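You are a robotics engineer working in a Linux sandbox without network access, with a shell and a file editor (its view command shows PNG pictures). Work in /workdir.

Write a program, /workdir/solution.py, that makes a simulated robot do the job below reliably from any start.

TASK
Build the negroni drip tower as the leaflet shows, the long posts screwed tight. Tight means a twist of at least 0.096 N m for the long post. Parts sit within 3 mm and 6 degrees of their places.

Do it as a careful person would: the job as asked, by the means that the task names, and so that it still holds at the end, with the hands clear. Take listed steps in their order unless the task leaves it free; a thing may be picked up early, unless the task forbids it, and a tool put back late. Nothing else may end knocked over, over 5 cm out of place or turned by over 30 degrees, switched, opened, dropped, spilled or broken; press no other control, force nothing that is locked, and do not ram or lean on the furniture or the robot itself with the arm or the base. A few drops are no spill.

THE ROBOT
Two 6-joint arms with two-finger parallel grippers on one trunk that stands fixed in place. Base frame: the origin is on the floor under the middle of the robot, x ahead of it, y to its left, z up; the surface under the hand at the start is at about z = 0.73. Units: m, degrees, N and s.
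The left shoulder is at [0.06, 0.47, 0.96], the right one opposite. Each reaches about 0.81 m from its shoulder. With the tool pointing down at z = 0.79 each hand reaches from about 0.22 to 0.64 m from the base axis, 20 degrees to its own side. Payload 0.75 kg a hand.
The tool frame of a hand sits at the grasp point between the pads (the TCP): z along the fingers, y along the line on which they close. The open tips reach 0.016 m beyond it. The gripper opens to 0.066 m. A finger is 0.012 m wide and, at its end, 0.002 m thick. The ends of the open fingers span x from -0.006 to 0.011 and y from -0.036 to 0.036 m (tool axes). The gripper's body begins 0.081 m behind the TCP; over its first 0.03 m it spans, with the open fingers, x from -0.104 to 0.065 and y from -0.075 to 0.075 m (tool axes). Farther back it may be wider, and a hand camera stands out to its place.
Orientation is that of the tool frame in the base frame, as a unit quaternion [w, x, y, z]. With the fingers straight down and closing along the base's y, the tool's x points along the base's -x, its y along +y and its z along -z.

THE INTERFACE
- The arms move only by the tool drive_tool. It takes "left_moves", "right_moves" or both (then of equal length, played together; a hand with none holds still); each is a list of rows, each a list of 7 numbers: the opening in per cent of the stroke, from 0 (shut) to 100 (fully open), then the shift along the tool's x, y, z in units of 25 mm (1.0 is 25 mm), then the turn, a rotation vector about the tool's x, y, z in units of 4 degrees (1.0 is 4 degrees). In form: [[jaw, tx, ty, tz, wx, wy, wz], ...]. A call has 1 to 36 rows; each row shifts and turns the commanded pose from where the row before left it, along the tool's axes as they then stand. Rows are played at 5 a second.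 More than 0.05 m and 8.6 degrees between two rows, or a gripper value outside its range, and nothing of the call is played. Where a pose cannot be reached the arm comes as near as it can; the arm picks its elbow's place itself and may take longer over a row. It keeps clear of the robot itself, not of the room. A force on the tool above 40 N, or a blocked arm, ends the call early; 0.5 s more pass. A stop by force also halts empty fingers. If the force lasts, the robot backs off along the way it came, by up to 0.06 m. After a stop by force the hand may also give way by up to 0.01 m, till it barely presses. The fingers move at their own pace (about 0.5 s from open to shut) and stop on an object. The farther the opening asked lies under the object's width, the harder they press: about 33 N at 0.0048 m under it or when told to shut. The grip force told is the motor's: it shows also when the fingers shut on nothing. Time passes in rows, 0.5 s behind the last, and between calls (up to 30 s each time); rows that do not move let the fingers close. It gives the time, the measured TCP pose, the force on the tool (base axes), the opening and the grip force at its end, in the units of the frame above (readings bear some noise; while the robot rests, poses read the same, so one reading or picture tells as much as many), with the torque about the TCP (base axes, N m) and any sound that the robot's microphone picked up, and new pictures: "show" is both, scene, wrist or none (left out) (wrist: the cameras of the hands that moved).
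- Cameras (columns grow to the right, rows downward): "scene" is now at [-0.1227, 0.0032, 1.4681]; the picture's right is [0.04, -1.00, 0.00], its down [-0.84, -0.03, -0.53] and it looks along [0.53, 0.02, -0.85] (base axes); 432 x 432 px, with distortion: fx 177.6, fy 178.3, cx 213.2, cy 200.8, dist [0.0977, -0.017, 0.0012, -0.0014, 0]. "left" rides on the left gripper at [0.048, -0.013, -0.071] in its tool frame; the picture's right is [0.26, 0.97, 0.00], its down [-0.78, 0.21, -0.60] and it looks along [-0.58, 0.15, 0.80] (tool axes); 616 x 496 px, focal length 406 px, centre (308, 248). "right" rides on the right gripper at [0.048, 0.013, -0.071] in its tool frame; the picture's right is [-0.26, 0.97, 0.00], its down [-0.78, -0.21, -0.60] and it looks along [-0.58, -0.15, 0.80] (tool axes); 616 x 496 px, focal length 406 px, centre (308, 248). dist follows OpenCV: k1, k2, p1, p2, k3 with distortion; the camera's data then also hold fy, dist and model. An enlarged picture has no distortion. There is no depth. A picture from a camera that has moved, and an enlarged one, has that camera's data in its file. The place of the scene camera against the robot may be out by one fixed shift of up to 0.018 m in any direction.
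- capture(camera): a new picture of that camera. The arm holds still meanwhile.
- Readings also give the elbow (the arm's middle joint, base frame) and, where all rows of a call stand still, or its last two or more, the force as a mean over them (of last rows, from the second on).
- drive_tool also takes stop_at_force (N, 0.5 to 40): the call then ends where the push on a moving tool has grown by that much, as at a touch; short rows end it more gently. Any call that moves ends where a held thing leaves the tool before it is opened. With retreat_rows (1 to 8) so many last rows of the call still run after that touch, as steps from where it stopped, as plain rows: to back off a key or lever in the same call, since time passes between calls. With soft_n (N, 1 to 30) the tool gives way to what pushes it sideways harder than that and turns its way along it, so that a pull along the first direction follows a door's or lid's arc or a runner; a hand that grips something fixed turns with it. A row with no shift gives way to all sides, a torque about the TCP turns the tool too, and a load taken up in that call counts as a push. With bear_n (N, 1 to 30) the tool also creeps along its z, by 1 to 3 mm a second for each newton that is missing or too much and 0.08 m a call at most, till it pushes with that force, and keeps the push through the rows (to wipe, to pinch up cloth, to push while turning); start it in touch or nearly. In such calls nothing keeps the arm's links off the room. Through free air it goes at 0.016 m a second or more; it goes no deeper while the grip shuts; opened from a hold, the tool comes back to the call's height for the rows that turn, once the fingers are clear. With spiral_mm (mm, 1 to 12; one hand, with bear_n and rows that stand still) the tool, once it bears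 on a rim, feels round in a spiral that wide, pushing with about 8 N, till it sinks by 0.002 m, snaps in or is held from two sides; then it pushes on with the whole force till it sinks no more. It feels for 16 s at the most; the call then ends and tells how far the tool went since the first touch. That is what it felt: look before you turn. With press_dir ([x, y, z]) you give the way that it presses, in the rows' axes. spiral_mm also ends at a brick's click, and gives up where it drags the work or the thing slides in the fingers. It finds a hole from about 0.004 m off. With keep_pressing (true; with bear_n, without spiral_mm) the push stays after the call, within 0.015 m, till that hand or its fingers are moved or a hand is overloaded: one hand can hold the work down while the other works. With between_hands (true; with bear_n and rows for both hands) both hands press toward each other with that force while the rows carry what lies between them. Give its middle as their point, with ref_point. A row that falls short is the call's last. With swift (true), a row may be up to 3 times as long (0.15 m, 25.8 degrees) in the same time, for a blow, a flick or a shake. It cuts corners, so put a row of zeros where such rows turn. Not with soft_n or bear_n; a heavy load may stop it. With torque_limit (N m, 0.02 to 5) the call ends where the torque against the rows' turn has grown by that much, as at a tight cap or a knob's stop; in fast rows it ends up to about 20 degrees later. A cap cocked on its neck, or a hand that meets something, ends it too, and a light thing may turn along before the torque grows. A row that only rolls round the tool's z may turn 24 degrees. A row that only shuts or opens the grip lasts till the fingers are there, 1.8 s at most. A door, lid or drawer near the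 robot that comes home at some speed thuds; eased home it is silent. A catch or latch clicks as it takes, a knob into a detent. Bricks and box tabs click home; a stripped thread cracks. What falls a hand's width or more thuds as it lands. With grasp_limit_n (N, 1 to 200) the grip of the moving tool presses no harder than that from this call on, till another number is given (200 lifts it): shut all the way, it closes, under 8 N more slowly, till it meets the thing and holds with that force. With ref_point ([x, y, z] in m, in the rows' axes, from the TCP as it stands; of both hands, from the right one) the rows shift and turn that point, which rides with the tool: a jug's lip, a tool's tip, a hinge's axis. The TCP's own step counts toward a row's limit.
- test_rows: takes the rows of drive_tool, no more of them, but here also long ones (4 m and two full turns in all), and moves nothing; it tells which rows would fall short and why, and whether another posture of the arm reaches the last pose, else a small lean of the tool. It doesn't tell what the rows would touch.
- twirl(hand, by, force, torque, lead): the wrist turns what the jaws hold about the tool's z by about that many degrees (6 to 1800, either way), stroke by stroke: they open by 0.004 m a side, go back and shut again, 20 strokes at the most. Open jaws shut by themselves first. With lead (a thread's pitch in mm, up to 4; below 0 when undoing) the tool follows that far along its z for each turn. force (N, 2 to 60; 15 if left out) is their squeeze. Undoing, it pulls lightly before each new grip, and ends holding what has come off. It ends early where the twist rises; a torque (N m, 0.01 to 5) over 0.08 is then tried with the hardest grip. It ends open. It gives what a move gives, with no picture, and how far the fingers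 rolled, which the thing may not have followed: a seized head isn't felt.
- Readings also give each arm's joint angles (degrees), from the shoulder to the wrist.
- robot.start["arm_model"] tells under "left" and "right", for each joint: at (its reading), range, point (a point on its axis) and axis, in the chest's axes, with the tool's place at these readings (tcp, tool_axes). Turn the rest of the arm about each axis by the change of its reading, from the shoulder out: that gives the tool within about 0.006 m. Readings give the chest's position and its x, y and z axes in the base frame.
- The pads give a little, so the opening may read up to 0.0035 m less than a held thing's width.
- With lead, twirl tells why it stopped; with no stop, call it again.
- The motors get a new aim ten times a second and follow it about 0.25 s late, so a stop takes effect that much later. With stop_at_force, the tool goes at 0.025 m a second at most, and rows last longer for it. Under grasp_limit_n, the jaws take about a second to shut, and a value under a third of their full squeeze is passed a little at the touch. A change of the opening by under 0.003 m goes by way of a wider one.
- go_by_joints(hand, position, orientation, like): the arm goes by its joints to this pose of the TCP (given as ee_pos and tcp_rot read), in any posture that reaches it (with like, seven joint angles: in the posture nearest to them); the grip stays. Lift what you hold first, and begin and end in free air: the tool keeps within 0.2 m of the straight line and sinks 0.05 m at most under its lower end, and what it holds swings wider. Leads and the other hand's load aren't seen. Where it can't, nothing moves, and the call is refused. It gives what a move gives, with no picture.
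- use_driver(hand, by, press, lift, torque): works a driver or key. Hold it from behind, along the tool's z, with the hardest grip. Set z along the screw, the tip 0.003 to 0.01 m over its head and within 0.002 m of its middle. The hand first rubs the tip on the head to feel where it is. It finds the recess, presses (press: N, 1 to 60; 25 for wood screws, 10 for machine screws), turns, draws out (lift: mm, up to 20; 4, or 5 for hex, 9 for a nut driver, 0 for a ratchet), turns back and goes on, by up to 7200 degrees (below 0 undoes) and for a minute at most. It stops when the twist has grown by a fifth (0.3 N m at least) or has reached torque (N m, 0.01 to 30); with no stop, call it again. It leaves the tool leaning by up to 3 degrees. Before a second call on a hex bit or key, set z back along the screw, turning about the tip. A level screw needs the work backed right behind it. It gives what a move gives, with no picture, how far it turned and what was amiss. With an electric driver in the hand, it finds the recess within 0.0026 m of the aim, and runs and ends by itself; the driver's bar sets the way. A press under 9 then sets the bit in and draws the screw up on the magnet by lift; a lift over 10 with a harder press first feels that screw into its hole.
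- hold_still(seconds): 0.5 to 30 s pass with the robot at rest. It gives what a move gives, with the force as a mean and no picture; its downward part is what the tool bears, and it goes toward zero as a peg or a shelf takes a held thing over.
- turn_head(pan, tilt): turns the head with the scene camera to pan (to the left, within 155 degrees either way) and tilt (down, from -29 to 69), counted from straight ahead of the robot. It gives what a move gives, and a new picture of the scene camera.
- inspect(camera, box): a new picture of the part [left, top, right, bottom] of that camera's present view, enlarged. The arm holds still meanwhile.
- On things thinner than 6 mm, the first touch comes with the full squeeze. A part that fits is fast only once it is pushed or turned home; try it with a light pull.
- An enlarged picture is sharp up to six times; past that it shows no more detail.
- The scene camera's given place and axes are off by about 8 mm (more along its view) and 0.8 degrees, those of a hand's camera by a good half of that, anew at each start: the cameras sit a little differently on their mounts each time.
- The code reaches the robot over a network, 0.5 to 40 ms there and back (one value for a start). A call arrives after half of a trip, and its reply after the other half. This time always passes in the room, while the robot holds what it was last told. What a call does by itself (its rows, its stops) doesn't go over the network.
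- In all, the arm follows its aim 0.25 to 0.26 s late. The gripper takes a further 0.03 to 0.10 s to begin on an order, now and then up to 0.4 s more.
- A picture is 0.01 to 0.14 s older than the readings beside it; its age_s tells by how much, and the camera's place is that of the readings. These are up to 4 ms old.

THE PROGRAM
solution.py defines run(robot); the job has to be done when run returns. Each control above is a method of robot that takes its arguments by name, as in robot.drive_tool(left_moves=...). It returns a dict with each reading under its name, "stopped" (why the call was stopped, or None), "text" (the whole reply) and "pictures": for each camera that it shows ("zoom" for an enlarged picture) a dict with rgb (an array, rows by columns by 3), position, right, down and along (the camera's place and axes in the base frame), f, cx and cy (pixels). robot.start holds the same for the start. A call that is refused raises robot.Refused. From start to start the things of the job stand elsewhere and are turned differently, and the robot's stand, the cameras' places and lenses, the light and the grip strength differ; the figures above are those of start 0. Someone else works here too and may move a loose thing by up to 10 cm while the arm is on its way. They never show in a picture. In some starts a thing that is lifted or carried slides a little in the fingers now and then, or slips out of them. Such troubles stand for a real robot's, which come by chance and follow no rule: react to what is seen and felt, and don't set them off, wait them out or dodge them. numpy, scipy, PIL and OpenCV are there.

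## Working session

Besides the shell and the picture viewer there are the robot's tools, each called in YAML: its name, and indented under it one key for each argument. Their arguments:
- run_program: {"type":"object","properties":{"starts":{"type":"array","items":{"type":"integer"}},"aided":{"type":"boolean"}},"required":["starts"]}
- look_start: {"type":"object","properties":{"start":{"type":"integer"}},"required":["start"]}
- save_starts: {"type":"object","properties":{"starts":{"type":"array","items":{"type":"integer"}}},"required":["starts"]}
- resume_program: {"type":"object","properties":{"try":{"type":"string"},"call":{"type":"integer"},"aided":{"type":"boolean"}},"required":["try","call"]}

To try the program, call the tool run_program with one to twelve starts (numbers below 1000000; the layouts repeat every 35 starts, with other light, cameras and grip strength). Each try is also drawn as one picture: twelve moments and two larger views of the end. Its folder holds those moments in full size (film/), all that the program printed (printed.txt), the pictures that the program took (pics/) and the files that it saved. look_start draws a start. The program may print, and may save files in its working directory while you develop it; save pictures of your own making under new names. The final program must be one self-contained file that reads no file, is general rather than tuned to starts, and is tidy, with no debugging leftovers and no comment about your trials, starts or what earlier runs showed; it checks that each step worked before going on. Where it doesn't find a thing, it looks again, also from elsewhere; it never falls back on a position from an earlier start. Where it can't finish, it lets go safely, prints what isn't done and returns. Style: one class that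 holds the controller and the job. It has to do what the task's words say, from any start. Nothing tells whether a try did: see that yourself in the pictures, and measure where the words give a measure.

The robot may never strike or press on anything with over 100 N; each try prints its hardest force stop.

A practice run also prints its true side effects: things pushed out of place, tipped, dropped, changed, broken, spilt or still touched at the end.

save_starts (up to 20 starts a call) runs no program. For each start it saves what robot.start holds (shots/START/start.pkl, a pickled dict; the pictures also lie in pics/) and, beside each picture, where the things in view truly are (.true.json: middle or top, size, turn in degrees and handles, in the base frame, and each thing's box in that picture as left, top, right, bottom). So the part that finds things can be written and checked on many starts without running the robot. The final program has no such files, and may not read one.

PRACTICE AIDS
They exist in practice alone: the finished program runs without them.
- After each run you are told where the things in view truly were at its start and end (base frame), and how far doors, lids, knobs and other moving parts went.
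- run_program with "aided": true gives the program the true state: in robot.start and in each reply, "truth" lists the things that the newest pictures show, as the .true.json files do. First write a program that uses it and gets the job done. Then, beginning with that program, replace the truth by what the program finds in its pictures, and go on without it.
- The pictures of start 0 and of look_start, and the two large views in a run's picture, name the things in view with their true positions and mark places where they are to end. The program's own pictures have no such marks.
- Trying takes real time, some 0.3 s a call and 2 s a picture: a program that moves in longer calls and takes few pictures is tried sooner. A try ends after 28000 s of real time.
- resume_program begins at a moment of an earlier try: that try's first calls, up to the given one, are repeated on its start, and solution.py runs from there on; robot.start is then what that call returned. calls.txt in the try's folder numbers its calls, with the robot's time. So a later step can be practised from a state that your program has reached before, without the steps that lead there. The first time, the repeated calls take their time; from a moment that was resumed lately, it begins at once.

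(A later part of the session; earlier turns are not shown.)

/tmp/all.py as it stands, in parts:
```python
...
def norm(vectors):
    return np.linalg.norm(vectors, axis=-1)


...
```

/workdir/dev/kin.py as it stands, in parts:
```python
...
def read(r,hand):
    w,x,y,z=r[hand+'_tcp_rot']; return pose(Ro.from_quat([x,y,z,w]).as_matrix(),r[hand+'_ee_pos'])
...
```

View /tmp/b.png

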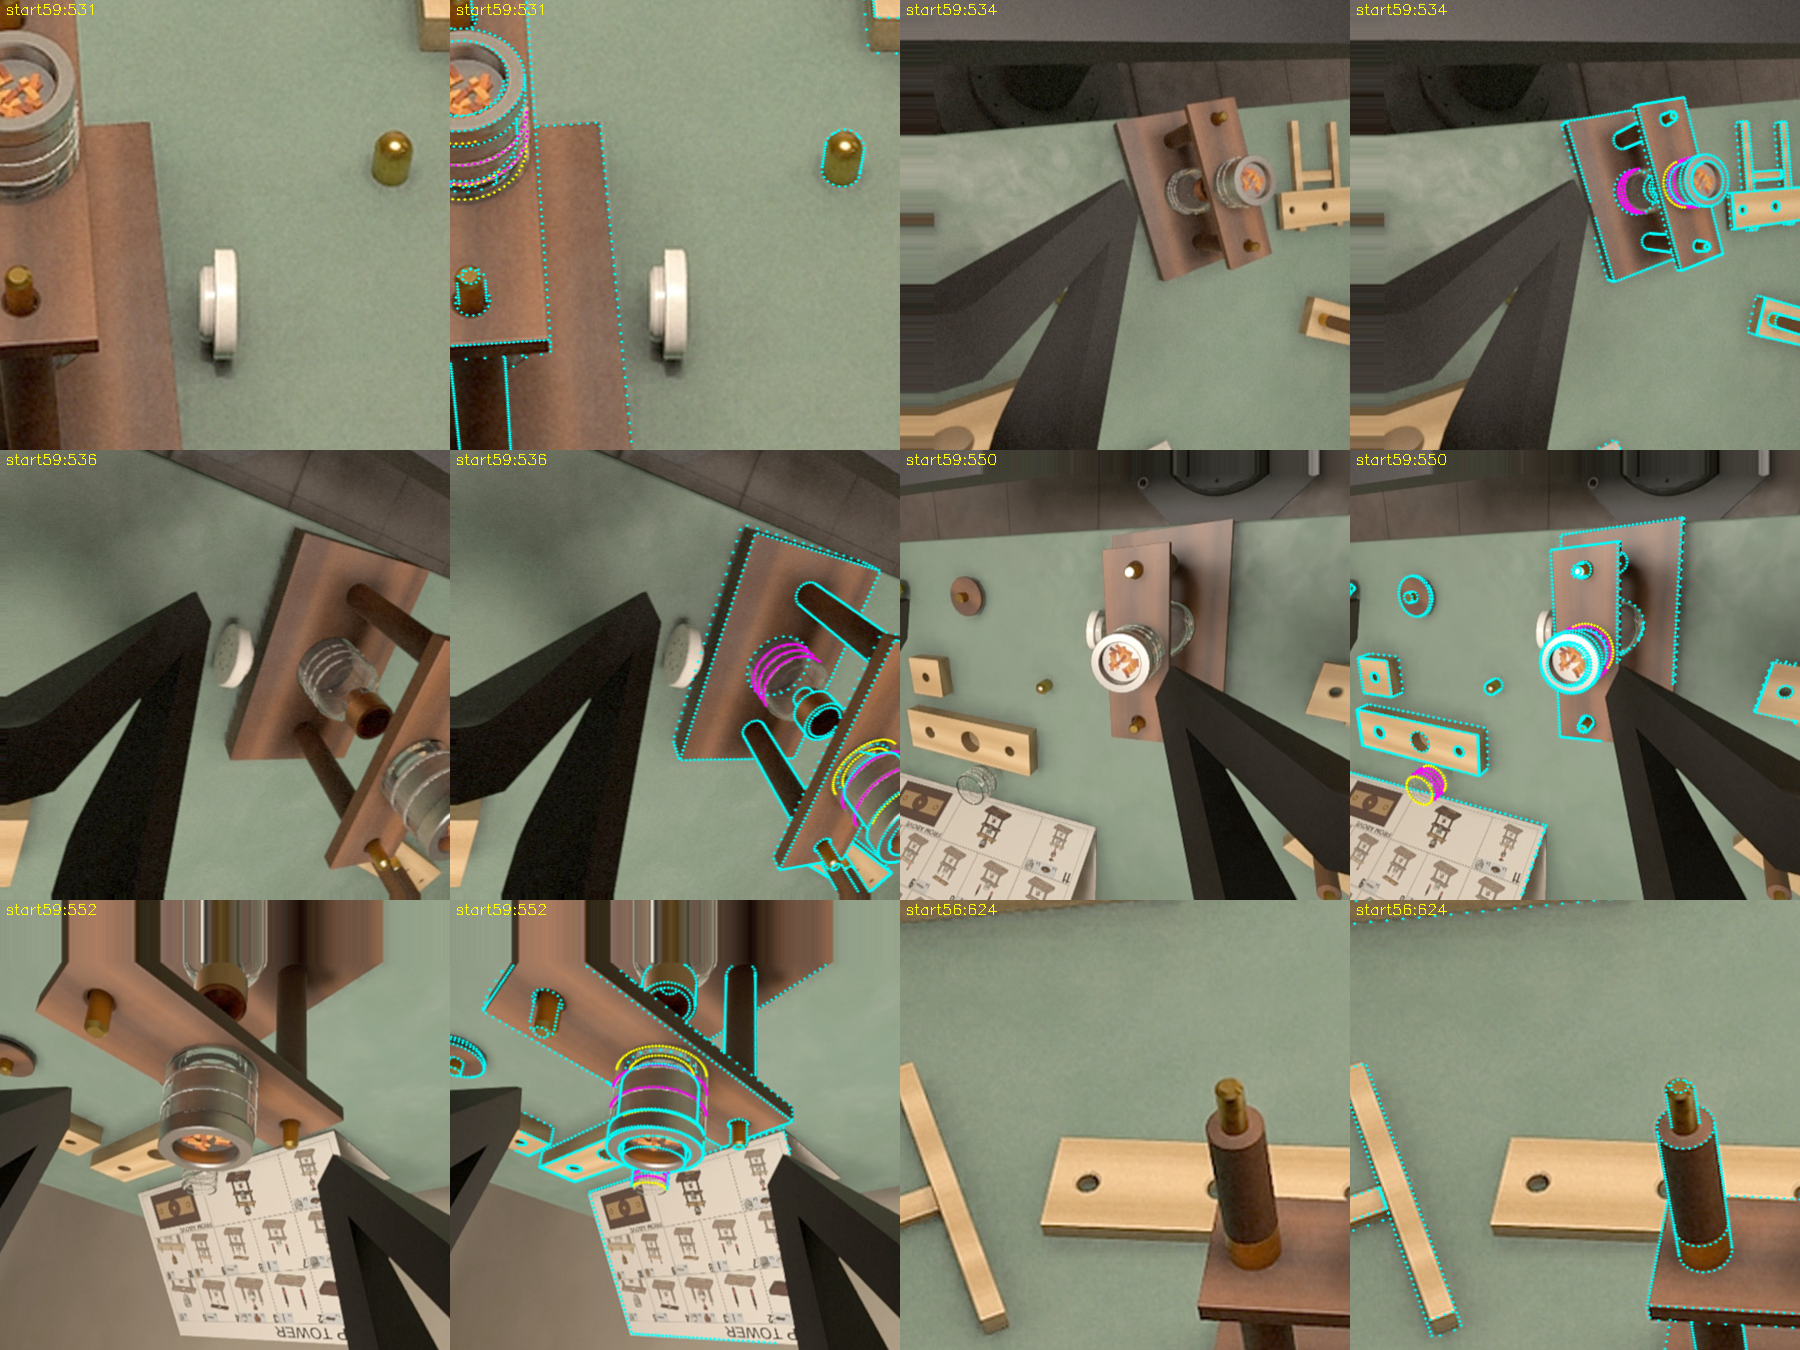

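```bash
cd /workdir && grep "^  ex .* finial 1" runs/041_start57/log.txt | tail -4; grep "^  ex .* funnel" runs/041_start62/log.txt | tail -6; ls runs/041_start57/st | grep push | head -3;  ls runs/041_start62/st | grep push | head -3; ls runs/041_start57/vw | grep -v after | awk '$0>"061" && $0<"064"' | tr '\n' ' '; ls runs/041_start62/vw | grep -v after | awk '$0>"032" && $0<"034"' | tr '\n' ' '
python3 - <<'E'
import glob,re,collections,numpy as np
D=collections.defaultdict(list)
for f in sorted(glob.glob('runs/03[4-9]_*/log.txt')+glob.glob('runs/041_*/log.txt')):
    L=open(f).read().split('\n')
    for i,l in enumerate(L):
        m=re.match(r'  ex (\d+) (.*?) \[.*?\] err\[(.*?)\] t(\d+)/([\d.]+)(.*)',l)
        if m and 'LOST' not in m[6]:
            tag=m[2].replace(' ','')[:10];s=[]
            for p in L[max(i-5,0):i]:
                q=re.match(r'  see (\d+) \w+ %s:([\d.]+)/[\d.]+$'%tag,p)
                if q and q[1]==m[1]: s.append(float(q[2]))
            e=np.linalg.norm([float(x) for x in m[3].split()])
            if s: D[m[2].rstrip(' 12'),e<22 and abs(float(m[4])-float(m[5]))<15].append(max(s))
for k in sorted(D): v=sorted(D[k]);print(k,len(v),v[:10] if k[1] else v[-12:],'med',v[len(v)//2])
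E
```

```text
  ex 810 finial 1 [671  68 739] err[ 3 15  0] t89/90
  ex 834 finial 1 [671  68 739] err[ 3 15  0] t90/90
  ex 860 finial 1 [671  68 739] err[ 3 15  0] t93/90
  ex 884 finial 1 [672  68 739] err[ 4 15  0] t91/90
  ex 596 funnel [322  63 770] err[ 4  6 -2] t179/180 LOST
  ex 604 funnel [318  68 768] err[ 0 11 -4] t179/180
  ex 629 funnel [321  59 770] err[ 3  2 -2] t180/180
  ex 660 funnel [321  60 770] err[ 3  3 -2] t180/180 LOST
  ex 662 funnel [321  60 771] err[ 3  3 -1] t179/180
  ex 680 funnel [321  60 770] err[ 3  3 -2] t179/180
0637_push.pkl
0665_push.pkl
0689_push.pkl
0322_push.pkl
0339_push.pkl
0357_push.pkl
0610.pkl 0629_pano.pkl 0632.pkl 0637.pkl 0322.pkl 0324.pkl 0331.pkl 0333.pkl 0336.pkl 0339.pkl ('basket', np.False_) 1 [0.4] med 0.4
('basket', True) 38 [0.46, 0.54, 0.55, 0.57, 0.57, 0.57, 0.59, 0.59, 0.6, 0.6] med 0.66
('chamber', True) 41 [0.27, 0.3, 0.33, 0.34, 0.34, 0.34, 0.34, 0.34, 0.35, 0.35] med 0.41
('dark shelf', True) 7 [0.78, 0.83, 0.84, 0.84, 0.87, 0.88, 0.92] med 0.84
('finial', np.False_) 1 [0.71] med 0.71
('finial', True) 82 [0.35, 0.36, 0.38, 0.38, 0.41, 0.42, 0.43, 0.43, 0.44, 0.47] med 0.75
('flask', np.False_) 1 [0.49] med 0.49
('flask', True) 42 [0.19, 0.22, 0.23, 0.24, 0.25, 0.25, 0.25, 0.26, 0.28, 0.28] med 0.35
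('funnel', True) 52 [0.67, 0.72, 0.73, 0.77, 0.77, 0.78, 0.79, 0.8, 0.8, 0.81] med 0.85
('lid', True) 38 [0.6, 0.71, 0.72, 0.73, 0.74, 0.75, 0.75, 0.75, 0.75, 0.76] med 0.79
('long post', np.False_) 1 [0.58] med 0.58
('long post', True) 3 [0.85, 0.95, 0.96] med 0.95
('pale shelf', np.False_) 11 [0.47, 0.48, 0.5, 0.51, 0.51, 0.54, 0.57, 0.58, 0.59, 0.6, 0.73] med 0.54
('pale shelf', True) 1 [0.73] med 0.73
('reservoir', True) 44 [0.31, 0.38, 0.4, 0.42, 0.44, 0.46, 0.46, 0.46, 0.48, 0.51] med 0.67
('short post', True) 1 [0.76] med 0.76
('spreader', np.False_) 9 [0.38, 0.47, 0.47, 0.49, 0.51, 0.61, 0.61, 0.62, 0.73] med 0.51
('spreader', True) 37 [0.65, 0.82, 0.91, 0.91, 0.92, 0.93, 0.93, 0.93, 0.93, 0.93] med 0.95
('valve', np.False_) 1 [0.87] med 0.87
('valve', True) 40 [0.53, 0.54, 0.62, 0.65, 0.65, 0.66, 0.66, 0.68, 0.69, 0.71] med 0.76
```

```bash
cd /workdir && ls && wc -l src/*.py && cat src/a_geometry.py
```

```text
__pycache__
dev
pano
pics
runs
shots
solution.py
src
start0
   444 src/a_geometry.py
   430 src/b_sight.py
   196 src/c_motion.py
   348 src/d_hands.py
   433 src/e_survey.py
   190 src/f_plans.py
   324 src/g_job.py
     4 src/z_run.py
  2369 total
"""Builds the negroni drip tower.

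Lengths are in millimetres and angles in radians unless a name says otherwise.
Poses are 4 x 4 matrices. One Kalman filter holds the errors of the arms and
cameras together with the poses of all things; it is fed by fitting the outlines
of the known shapes to the pictures.
"""
import itertools
from copy import copy
from types import SimpleNamespace as Record

import cv2
import numpy as np
from scipy.linalg import block_diag
from scipy.spatial import ConvexHull
from scipy.spatial.transform import Rotation

DEG = np.pi / 180
TABLE = 730.0
SIDE = {"left": -1, "right": 1}
OTHER = {"left": "right", "right": "left"}
UP = np.array([0.0, 0.0, 1.0])
WORKSPACE = np.array([*itertools.product((190, 820), (-690, 560), (TABLE, TABLE + 60)), (880, 0, TABLE + 280)])
EDGE, BRIGHT_LINE, DARK_LINE = range(3)
LINE_WIDTH, CLOSE_UP, TILE = 1.5, 2.3, 0.22
BACK, LIFT, HOVER = 58.0, 36.0, 22.0
IN_HAND = [0.3 * DEG, 1.0 * DEG, 0.3 * DEG, 0.8, 0.25, 0.8]
SLID = [0.6 * DEG, 11 * DEG, 0.6 * DEG, 3.0, 0.3, 3.5]
CREPT, PUSHED = [0, 0, 0.3 * DEG, 0.5, 0.5, 0], [0, 0, 3 * DEG, 7, 7, 0]
JITTER = [0.06 * DEG] * 3 + [0.2] * 3
MODEL_ERROR = [0.1 * DEG] * 3 + [0.12] * 3


# ---------------------------------------------------------------- geometry

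def pose(rotation=np.eye(3), position=(0, 0, 0)):
    result = np.eye(4)
    result[:3, :3], result[:3, 3] = rotation, position
    return result


def shift(x=0.0, y=0.0, z=0.0):
    return pose(position=(x, y, z))


def turn(axis, angle):
    """A rotation about the x, y or z axis (0, 1, 2)."""
    i, j = (axis + 1) % 3, (axis + 2) % 3
    result = np.eye(4)
    result[i, i] = result[j, j] = np.cos(angle)
    result[j, i] = np.sin(angle)
    result[i, j] = -result[j, i]
    return result


def nudge(vector):
    """The pose given by a rotation vector and a shift."""
    return pose(cv2.Rodrigues(np.asarray(vector[:3], float))[0], vector[3:])


def inverse(frame):
    return pose(frame[:3, :3].T, -frame[:3, :3].T @ frame[:3, 3])


def apply(frame, points):
    return np.asarray(points) @ frame[:3, :3].T + frame[:3, 3]


def adjoint(frame):
    """Turns a small nudge in this frame's axes into a twist of the world."""
    rotation, (x, y, z) = frame[:3, :3], frame[:3, 3]
    result = np.zeros((6, 6))
    result[:3, :3] = result[3:, 3:] = rotation
    result[3:, :3] = np.array([[0, -z, y], [z, 0, -x], [-y, x, 0]]) @ rotation
    return result


def rotation_between(a, b):
    """The rotation vector, in world axes, that takes pose a to pose b."""
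    return Rotation.from_matrix(b[:3, :3] @ a[:3, :3].T).as_rotvec()


def between(a, b, part):
    step = Rotation.from_rotvec(rotation_between(a, b) * part).as_matrix()
    return pose(step @ a[:3, :3], a[:3, 3] + part * (b[:3, 3] - a[:3, 3]))


def norm(vectors):
    return np.linalg.norm(vectors, axis=-1)


def unit(vectors):
    return vectors / np.maximum(norm(vectors), 1e-9)[..., None]


def wrap(angle, period=2 * np.pi):
    return (angle + period / 2) % period - period / 2


def yaw_of(frame):
    return np.arctan2(frame[1, 0], frame[0, 0])


def tilt_of(frame):
    return np.arccos(np.clip(frame[2, 2], -1, 1))


def cloud(points):
    """Points with the ball that holds them."""
    centre = (points.min(0) + points.max(0)) / 2
    return Record(points=points, centre=centre, radius=norm(points - centre).max())


def hull(points):
    """A convex body: its corners, their ball and its bounding planes."""
    points = np.array(points, float)
    outside = ConvexHull(points)
    body = cloud(points[outside.vertices])
    body.planes = np.unique(outside.equations.round(4), axis=0)
    return body


def surround(clouds):
    return Record(clouds=clouds, centres=np.array([c.centre for c in clouds]), radii=np.array([c.radius for c in clouds]))


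def body_gaps(body, frame, around):
    """Distances from a convex body at this pose to the clouds near it; the first is the least."""
    near = norm(around.centres - apply(frame, body.centre)) < around.radii + body.radius + 60
    normals = body.planes[:, :3] @ frame[:3, :3].T
    limits = (body.planes[:, 3] - normals @ frame[:3, 3])[:, None]
    return sorted((normals @ around.clouds[n].points.T + limits).max(0).min() for n in np.flatnonzero(near)) or [99.0]


def cuboid(xs, ys, zs):
    return hull(list(itertools.product(xs, ys, zs)))


# ---------------------------------------------------------------- the arms

REACH = 199.7
SHOULDER = {hand: shift(60, -470 * side, 960) for hand, side in SIDE.items()}
JOINT_LOW = np.array([-100, -95, 24, -115, 14, -168]) * DEG
JOINT_HIGH = np.array([100, 68, 165, 115, 120, 168]) * DEG
PARKED = np.array([-5, -21, 114, 0, 87, 0]) * DEG
LEVERS = np.array([520, 520, 400, 150, 210, 100])
OPEN = 66.0
PAD_X, PAD_TIP = 3.5, 16.0
FINGERS = [hull([(x, side * y, z) for z, xs, ys in ((16, (-2, 9), (0, 2)), (-35, (-22, 23), (3, 24.5)),
                                                    (-50, (-27, 28), (5, 28)), (-72, (-19, 20), (7, 29)))
                 for x in xs for y in ys]) for side in (-1, 1)]
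HAND = [hull([(x, y, z) for z, xs in ((-71, (-19, 20)), (-81, (-30, 30)), (-114, (-30, 30))) for x in xs for y in (-76, 76)]),
        cuboid((-104, -30), (-25, 25), (-140, -79)), cuboid((30, 63), (-28, 28), (-100, -66)),
        cuboid((-32, 32), (-38, 38), (-215, -114))]
FOREARM = cuboid((-32, 32), (-42, 42), (-25, 325))
UPPER_ARM = cuboid((-35, 90), (-50, 50), (0, 335))
PLATE_FRONT, PLATE_TOP = 180.0, 835.0
PLATE = cuboid((-100, PLATE_FRONT), (-600, 600), (790, PLATE_TOP))
CAMERA_ON_HAND = {hand: turn(2, side * 14.85 * DEG) @ shift(49.7, 0, -71) @ turn(1, -36.64 * DEG) @ turn(2, np.pi / 2)
                  for hand, side in SIDE.items()}


def links(hand, q):
    """The frames behind each of the six joints; the last is the tool's."""
    side = SIDE[hand]
    steps = (SHOULDER[hand] @ turn(2, side * q[0]), turn(1, q[1]), shift(60, 0, 300) @ turn(1, q[2]),
             shift(z=300) @ turn(2, side * q[3]), turn(1, q[4]), shift(z=REACH) @ turn(2, side * q[5]))
    return list(itertools.accumulate(steps, np.matmul))


def joints_for(hand, tool):
    """Joint angles, elbow up, that come as near to this tool pose as the arm's length allows."""
    side = SIDE[hand]
    wrist = tool[:3, 3] - REACH * tool[:3, 2] - SHOULDER[hand][:3, 3]
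    upper, lower, crank = np.hypot(60, 300), 300.0, np.arctan2(60, 300)
    bend = np.arccos(np.clip((wrist @ wrist - upper ** 2 - lower ** 2) / (2 * upper * lower), -1, 1))
    bearing = np.arctan2(wrist[1], wrist[0])
    line = np.arctan2(np.hypot(wrist[0], wrist[1]), wrist[2])
    shoulder = line - np.arctan2(lower * np.sin(bend), upper + lower * np.cos(bend)) - crank
    rest = (turn(2, bearing) @ turn(1, shoulder + bend + crank)).T @ tool
    return np.array([side * bearing, shoulder, bend + crank, side * np.arctan2(rest[1, 2], rest[0, 2]),
                     np.arccos(np.clip(rest[2, 2], -1, 1)), side * np.arctan2(rest[2, 1], -rest[2, 0])])


def from_shoulder(hand, points):
    """The level distance and the bearing of points from an arm's shoulder."""
    x, y, _ = (points - SHOULDER[hand][:3, 3]).T
    return np.hypot(x, y), np.arctan2(y, x)


def joint_lag(q):
    """How far each joint comes to rest from its command after moving down (first row) or up."""
    reach = 306 * np.sin(q[1] + 0.2) + 300 * np.sin(q[1] + q[2]) + 50 * np.sin(q[1] + q[2] + q[4])
    return np.array([[0.12, 0.0043 * reach - 0.15, 0.95, 0.24, 0.3, 0.08],
                     [-0.13, 0.0006 * reach - 0.03, 0.03, -0.2, -0.24, -0.1]]) * DEG


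def joint_room(q):
    """How far the nearest joint is from the end of its usable range."""
    return min((q - JOINT_LOW).min(), (JOINT_HIGH - q).min())


def opening_for(width):
    return min(width + 15, OPEN)


# ---------------------------------------------------------------- shapes

GRID = 0.25


def turned(profile, creases=(), bands=(), rims=(), shoulder=(), frame=np.eye(4)):
    """A solid of revolution with its visible circles (radius, height).

    Glass has painted bands, rims that show from afar as dark lines on the near side or all round,
    and perhaps a shoulder whose contour shows from above.
    """
    profile = np.array(profile, float)
    radius, height = profile.max(0)
    section = np.vstack([profile, profile[::-1] * (-1, 1)])
    filled = np.zeros((int((height + 16) / GRID), int((radius + 16) / GRID)), np.uint8)
    cv2.fillPoly(filled, [np.round((section + 8) / GRID).astype(np.int32)], 1)
    field = (cv2.distanceTransform(1 - filled, cv2.DIST_L2, 3) - cv2.distanceTransform(filled, cv2.DIST_L2, 3)) * GRID
    return Record(round=True, profile=profile, creases=creases, bands=bands, rims=rims, shoulder=shoulder,
                  field=field, frame=frame)


def board(length, width, height, holes=(), frame=np.eye(4)):
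    """A box lying along x, with holes (x, radius, chamfer) along its middle line."""
    return Record(round=False, size=np.array([length, width, height], float), holes=holes, bands=(), frame=frame)


def ring(radius, height, step, x=0.0):
    angles = np.linspace(0, 2 * np.pi, max(10, int(2 * np.pi * radius / step)), endpoint=False)
    cos, sin = np.cos(angles), np.sin(angles)
    return np.c_[x + radius * cos, radius * sin, 0 * cos + height], np.c_[-sin, cos, 0 * cos]


def stroke(start, end, step):
    start, end = np.array(start, float), np.array(end, float)
    count = max(1, int(norm(end - start) / step))
    parts = (np.arange(count)[:, None] + 0.5) / count
    return start + parts * (end - start), np.tile(unit(end - start), (count, 1))


def turned_edges(piece, eye, step, close):
    """Yields points, tangents and the look of the piece's edges, as seen from the eye."""
    profile, glass = piece.profile, bool(piece.bands)
    normals = unit(np.diff(profile, axis=0)[:, ::-1] * (1, -1))
    distance, bearing = np.hypot(eye[0], eye[1]), np.arctan2(eye[1], eye[0])

    def facing(normal, points):
        outward = unit(points * (1, 1, 0))
        return ((normal[0] * outward + normal[1] * UP) * unit(eye - points)).sum(1)

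    def near_side(radius, height, whole=False):
        points, tangents = ring(radius, height, step)
        near = (facing((1, 0), points) > 0) | whole
        return points[near], tangents[near]

    side_on = eye[2] - profile[:, 1].max() / 2 < 0.45 * distance
    end_on = distance - profile[:, 0].max() < 0.24 * (eye[2] - 30)
    for radius, height in () if end_on and piece.shoulder else piece.bands:
        for depth in (0, 2) if close else (1.0 if side_on else 0.5,):
            yield *near_side(radius, height - depth), EDGE if close else BRIGHT_LINE
    for radius, height, whole in piece.rims if not close else ():
        yield *near_side(radius, height, whole and not side_on), DARK_LINE
    for radius, height in piece.creases if close or not glass else ():
        yield *ring(radius, height, step), EDGE
    for k, ((r0, z0), (r1, z1), normal) in enumerate(zip(profile, profile[1:], normals)):
        if r0 > 0 and not glass and (r0, z0) not in piece.creases or end_on and (r0, z0) in piece.shoulder:
            points, tangents = ring(r0, z0, step)
            sides = facing(normals[k - 1], points), facing(normal, points)
            underside = min(normals[k - 1][1], normal[1]) < -0.9 and not glass
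            outline = (np.maximum(*sides) > 0) & ((np.minimum(*sides) < 0) | underside)
            yield points[outline], tangents[outline], EDGE
        if normal[0] > 0.3 and z1 - z0 > 2.5 and (not glass or side_on or close and z1 > 25):
            cosine = (r0 - normal[1] / normal[0] * (eye[2] - z0)) / max(distance, 1e-6)
            spacing = step * (1.5 if glass and not side_on else 0.7)
            for angle in bearing + np.arccos(cosine) * np.array([-1, 1]) if abs(cosine) < 1 else ():
                cos, sin = np.cos(angle), np.sin(angle)
                yield *stroke((r0 * cos, r0 * sin, z0), (r1 * cos, r1 * sin, z1), spacing), EDGE


def board_edges(piece, eye, step, close):
    length, width, height = piece.size
    corners = np.array([(1, 1), (-1, 1), (-1, -1), (1, -1)]) * (length / 2, width / 2)
    seen = [eye[1] > width / 2, eye[0] < -length / 2, eye[1] < -width / 2, eye[0] > length / 2]
    for k in range(4):
        a, b = corners[k], corners[(k + 1) % 4]
        yield *stroke((*a, height), (*b, height), step * min(1, 1.5 * norm(b - a) / length)), EDGE
        if seen[k]:
            yield *stroke((*a, 0), (*b, 0), 2 * step), EDGE
        if seen[k] != seen[k - 1]:
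            yield *stroke((*a, 0), (*a, height), step), EDGE
    for x, radius, chamfer in piece.holes if eye[2] > height else ():
        yield *ring(radius + chamfer, height, step * (1.6 if radius > 15 else 0.5 if close else 0.7), x), EDGE


def distance_to(piece, points):
    """Signed distance from points (in the piece's frame) to the piece; only small values are exact."""
    if piece.round:
        rows, columns = piece.field.shape
        row = np.clip((points[..., 2] + 8) / GRID + 0.5, 0, rows - 1).astype(int)
        column = np.minimum((np.hypot(points[..., 0], points[..., 1]) + 8) / GRID + 0.5, columns - 1).astype(int)
        return piece.field[row, column]
    result = (np.abs(points - (0, 0, piece.size[2] / 2)) - piece.size / 2).max(-1)
    for x, radius, _ in piece.holes:
        result = np.maximum(result, radius - np.hypot(points[..., 0] - x, points[..., 1]))
    return result


def skin(piece, step=5.0):
    """Points spread over the piece's outside."""
    if piece.round:
        top = int(piece.profile[:, 1].argmax()) + 2
        outer = piece.profile[:top]
        levels = [a + t * (b - a) for a, b in zip(outer, outer[1:])
                  for t in np.linspace(0, 1, int(norm(b - a) / step) + 1, endpoint=False)] + [outer[-1]]
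        points = np.vstack([ring(radius, height, step)[0] for radius, height in levels])
    else:
        spacing = step * (1.4 if piece.size.max() < 260 else 3)
        axes = [np.linspace(0, 1, int(size / spacing) + 2) for size in piece.size]
        grid = np.array(list(itertools.product(*axes)))
        points = (grid[((grid == 0) | (grid == 1)).any(1)] - (0.5, 0.5, 0)) * piece.size
    return apply(piece.frame, points)


def leanings(profile):
    """The tilts at which a turned thing can lie: those of the long edges of its section's hull."""
    section = np.vstack([profile, profile * (-1, 1)])
    corners = section[ConvexHull(section).vertices]
    edges = np.roll(corners, -1, axis=0) - corners
    return sorted(np.arctan2(dz, dr) for dr, dz in edges if dz >= 0 and np.hypot(dr, dz) > 12 and (dz > 0 or dr < 0))


def shape(material, *pieces, grips=()):
    """A thing's shape. A grip is (width, lowest height for the fingertips, top of the gripped band).

    A turned thing that stands on its head is gripped at its widest band, with the heights counted from the head.
    """
    result, first = cloud(np.vstack([skin(piece) for piece in pieces])), pieces[0]
    result.pieces, result.grips, result.height = pieces, grips, result.points[:, 2].max()
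    result.material, result.round, result.glass = material, first.round, material == "glass"
    result.leanings, result.head_grips, result.least_support = [], [], 0.3 if result.glass else 0.42
    if first.round:
        radii, heights = first.profile[first.profile[:, 0] == first.profile[:, 0].max()].T
        result.leanings, result.band = leanings(first.profile), (heights.min(), heights.max())
        result.head_grips = [(2 * radii[0], result.height - heights.max() + 1, result.height - heights.min(), True)]
    result.size_error = 0.2 / (grips[0][0] if grips else 2 * result.radius)
    local = apply(inverse(first.frame), result.points)
    face = result.points if first.round else result.points[(local[:, 2] > first.size[2] - 0.1)
                                                           & (distance_to(first, local - UP) < 0)]
    if material == "steel":
        face = np.vstack([ring(radius, result.height - sunk, 4)[0] for radius, sunk in ((24, 0), (9, 7), (4, 7))])
    if material == "paper":
        face = face[face[:, 2] < 60]
    result.level = face[:, 2].mean()
    result.inside = (face + 0.15 * (face.mean(0) - face))[np.random.default_rng(0).permutation(len(face))[:60]]
    result.body = hull(np.vstack([ring(1.05 * r, z, 99)[0] for r, z in first.profile]) if first.round else result.points)
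    return result


def resting(form, tilt, yaw):
    """The pose of a thing that rests on the plane z = 0 with its middle over the origin."""
    frame = turn(2, yaw) @ turn(1, -tilt)
    return shift(*-apply(frame, form.centre)[:2], -apply(frame, form.points)[:, 2].min()) @ frame


# Ranges of brightness and of the two colour differences, counted from those of the table.
MATERIALS = {
    "table": [((-1.2, -0.14, -0.14), (0.5, 0.12, 0.12))],
    "paper": [((0.05, 0.2, -0.1), (1.2, 0.45, 0.14))],
    "china": [((0.35, 0.2, -0.12), (1.5, 0.42, 0.12))],
    "steel": [((-0.25, 0.3, -0.05), (0.55, 0.5, 0.18)), ((-0.35, 0.92, 0.55), (0.4, 1.5, 1.2))],
    "pale wood": [((-0.05, 0.55, 0.38), (0.7, 0.76, 0.7))],
    "dark wood": [((-1.3, 0.68, 0.25), (-0.08, 1.02, 0.7))],
    "brass": [((-1.3, 0.2, 0.65), (0.2, 0.75, 1.7)), ((-1.6, 0.75, 1.0), (0.0, 1.4, 1.9))],
    "copper": [((-1.8, 0.9, 0.55), (-0.3, 2.4, 1.2))],
}

SPAN = 66.0
SHAPES = {
    "base": shape("dark wood", board(200, 120, 26, [(-SPAN, 4.2, 0.6), (0, 28, 0.5), (SPAN, 4.2, 0.6)])),
    "dark shelf": shape("dark wood", board(168, 54, 10, [(-SPAN, 5.5, 0.7), (0, 18, 0.7), (SPAN, 5.5, 0.7)]),
                        grips=[(54, -3, 10)]),
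    "pale shelf": shape("pale wood", board(168, 54, 10, [(-SPAN, 5.5, 0.7), (0, 7, 0.7), (SPAN, 5.5, 0.7)]),
                        grips=[(54, -3, 10)]),
    "long post": shape("dark wood", turned(
        [(0, 0), (4, 0), (4, 12), (10.3, 12), (10.3, 124), (5, 124), (5, 147.5), (3, 150), (0, 150)],
        [(10.3, 12), (10.3, 124), (3, 150)]), grips=[(20.6, 88, 124)]),
    "short post": shape("dark wood", turned(
        [(0, 16), (5, 16), (5, 0), (10.3, 0), (10.3, 76), (5, 76), (5, 95.5), (3, 98), (0, 98)],
        [(10.3, 0), (10.3, 17), (10.3, 76), (3, 98)]), grips=[(20.6, 24, 60)]),
    "finial": shape("brass", turned(
        [(0, 13), (5, 13), (5, 0), (9, 0), (9, 19.5), (6.7, 24), (3, 26), (0, 26)], [(9, 0)]), grips=[(18, 4, 19.5)]),
    "funnel": shape("copper", turned(
        [(0, 0), (8, 0), (8, 16), (15.5, 16), (15.5, 31.5), (15, 32), (12.5, 32), (12.5, 20), (5, 18), (5, 5), (0, 5)],
        [(15.5, 31.5), (12.5, 32), (5, 18)]), grips=[(31, 18, 31.5)]),
    "basket": shape("steel", turned(
        [(0, 0), (20, 0), (20, 27), (23.7, 27), (23.7, 36.5), (23.2, 37), (17.5, 37), (16, 35.5), (16, 28), (0, 28)],
        [(23.7, 36.5), (17.5, 37)]), grips=[(47.4, 29.5, 36.5)]),
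    "spreader": shape("china", turned(
        [(0, 0), (15.5, 0), (15.5, 6), (23.5, 6), (23.5, 14), (22.5, 15), (0, 15)], [(23.5, 14)]), grips=[(47, 8, 14)]),
    "valve": shape("brass", turned(
        [(0, 0), (3, 0), (6.5, 6), (6.5, 20), (14.7, 20), (14.7, 42.3), (14, 43), (12.5, 43), (10.5, 41), (10.5, 30), (0, 30)],
        [(14.7, 42.3), (10.5, 41)]), turned(
        [(0, 0), (2, 0), (2, 7), (4.3, 7), (4.3, 10.3), (0, 10.3)], [(4.3, 10.3)],
        frame=shift(14.5, 0, 24) @ turn(1, np.pi / 2)), grips=[(29.4, 30, 42)]),
    "lid": shape("dark wood", turned(
        [(0, 0), (23.5, 0), (23.5, 6), (27.7, 6), (27.7, 11), (26.7, 12), (7, 12), (7, 24.5), (5.5, 26), (0, 26)],
        [(27.7, 11), (7, 12), (7, 24.5)]), grips=[(14, 14.5, 24.5)]),
    "flask": shape("glass", turned(
        [(0, 0), (27, 0), (27, 40), (24, 48), (12, 56), (12, 66), (9, 66), (0, 60)], [(12, 66), (9.5, 66)],
        [(27.2, 17.6), (27.2, 27.6), (27.2, 37.6)], [(10.5, 66, True)], [(27, 0), (27, 40), (24, 48)]),
        grips=[(54, 16, 40), (24, 57, 66)]),
    "chamber": shape("glass", turned(
        [(0, 0), (17.5, 0), (17.5, 21), (24, 21), (24, 57), (21, 57), (21, 22), (0, 22)], [(24, 57), (21, 57)],
        [(24.2, 34.5), (24.2, 46.5)], [(22.5, 57, True), (23.5, 23, False), (17, 23, True)]), grips=[(48, 33, 57)]),
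    "reservoir": shape("glass", turned(
        [(0, 0), (10, 0), (10, 13), (27, 24), (27, 61), (24, 61), (24, 25), (0, 15)], [(27, 61), (24, 61)],
        [(27.2, 34.5), (27.2, 43.5), (27.2, 52.5)], [(25.5, 61, True), (26.5, 25, False)]), grips=[(54, 34, 61)]),
    "rack": shape("pale wood", board(230, 60, 22)),
    "long block": shape("pale wood", board(240, 70, 28, [(-85, 8.5, 0), (-10, 18, 0), (75, 10.5, 0)])),
    "small block": shape("pale wood", board(60, 60, 28, [(0, 8, 0)])),
    "shelf rest": shape("pale wood", *(board(14, 168, 14, frame=shift(x)) for x in (-40, 40)), board(66, 14, 8)),
    "leaflet": shape("paper", board(424, 304, 4, frame=turn(0, 60 * DEG) @ shift(y=152))),
}

# The leaflet's steps: each part with its seat on the base (x, z), and how deep it goes in.
SEATS = {"long post 1": (-SPAN, 20, 6), "long post 2": (SPAN, 20, 6), "flask": (0, 20, 6), "funnel": (0, 70, 16),
         "dark shelf": (0, 138, 26), "chamber": (0, 127, 21), "basket": (0, 157, 27), "spreader": (0, 188, 6),
         "short post 1": (-SPAN, 148, 16), "short post 2": (SPAN, 148, 16), "pale shelf": (0, 224, 22),
         "finial 1": (-SPAN, 234, 12), "finial 2": (SPAN, 234, 12), "valve": (0, 215, 19), "reservoir": (0, 244, 13),
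         "lid": (0, 297.5, 7)}
SCREWED_HOME, RAIL, RECESS = 14.0, 14.0, 20.0
STROKE, SNUG, TIGHT = 300 * DEG, 0.1, 0.14
AWKWARD, MOST_TROUBLES, UPENDED = 15.0, 14, 115 * DEG
SHELVES = ("dark shelf", "pale shelf")
RACKED = {"long post 1": (-90, 10), "long post 2": (-30, 10), "short post 1": (30, 22), "short post 2": (90, 22)}
SHAPES["full rack"] = shape("pale wood", *SHAPES["rack"].pieces, *(
    Record(**vars(SHAPES[name[:-2]].pieces[0]) | {"frame": shift(x, 0, z)}) for name, (x, z) in RACKED.items()))
FIXTURES = ("leaflet", "rack", "shelf rest", "long block", "small block")
TIPPY, ON_VALVE = ("reservoir", "valve", "funnel"), ("reservoir", "lid")
```

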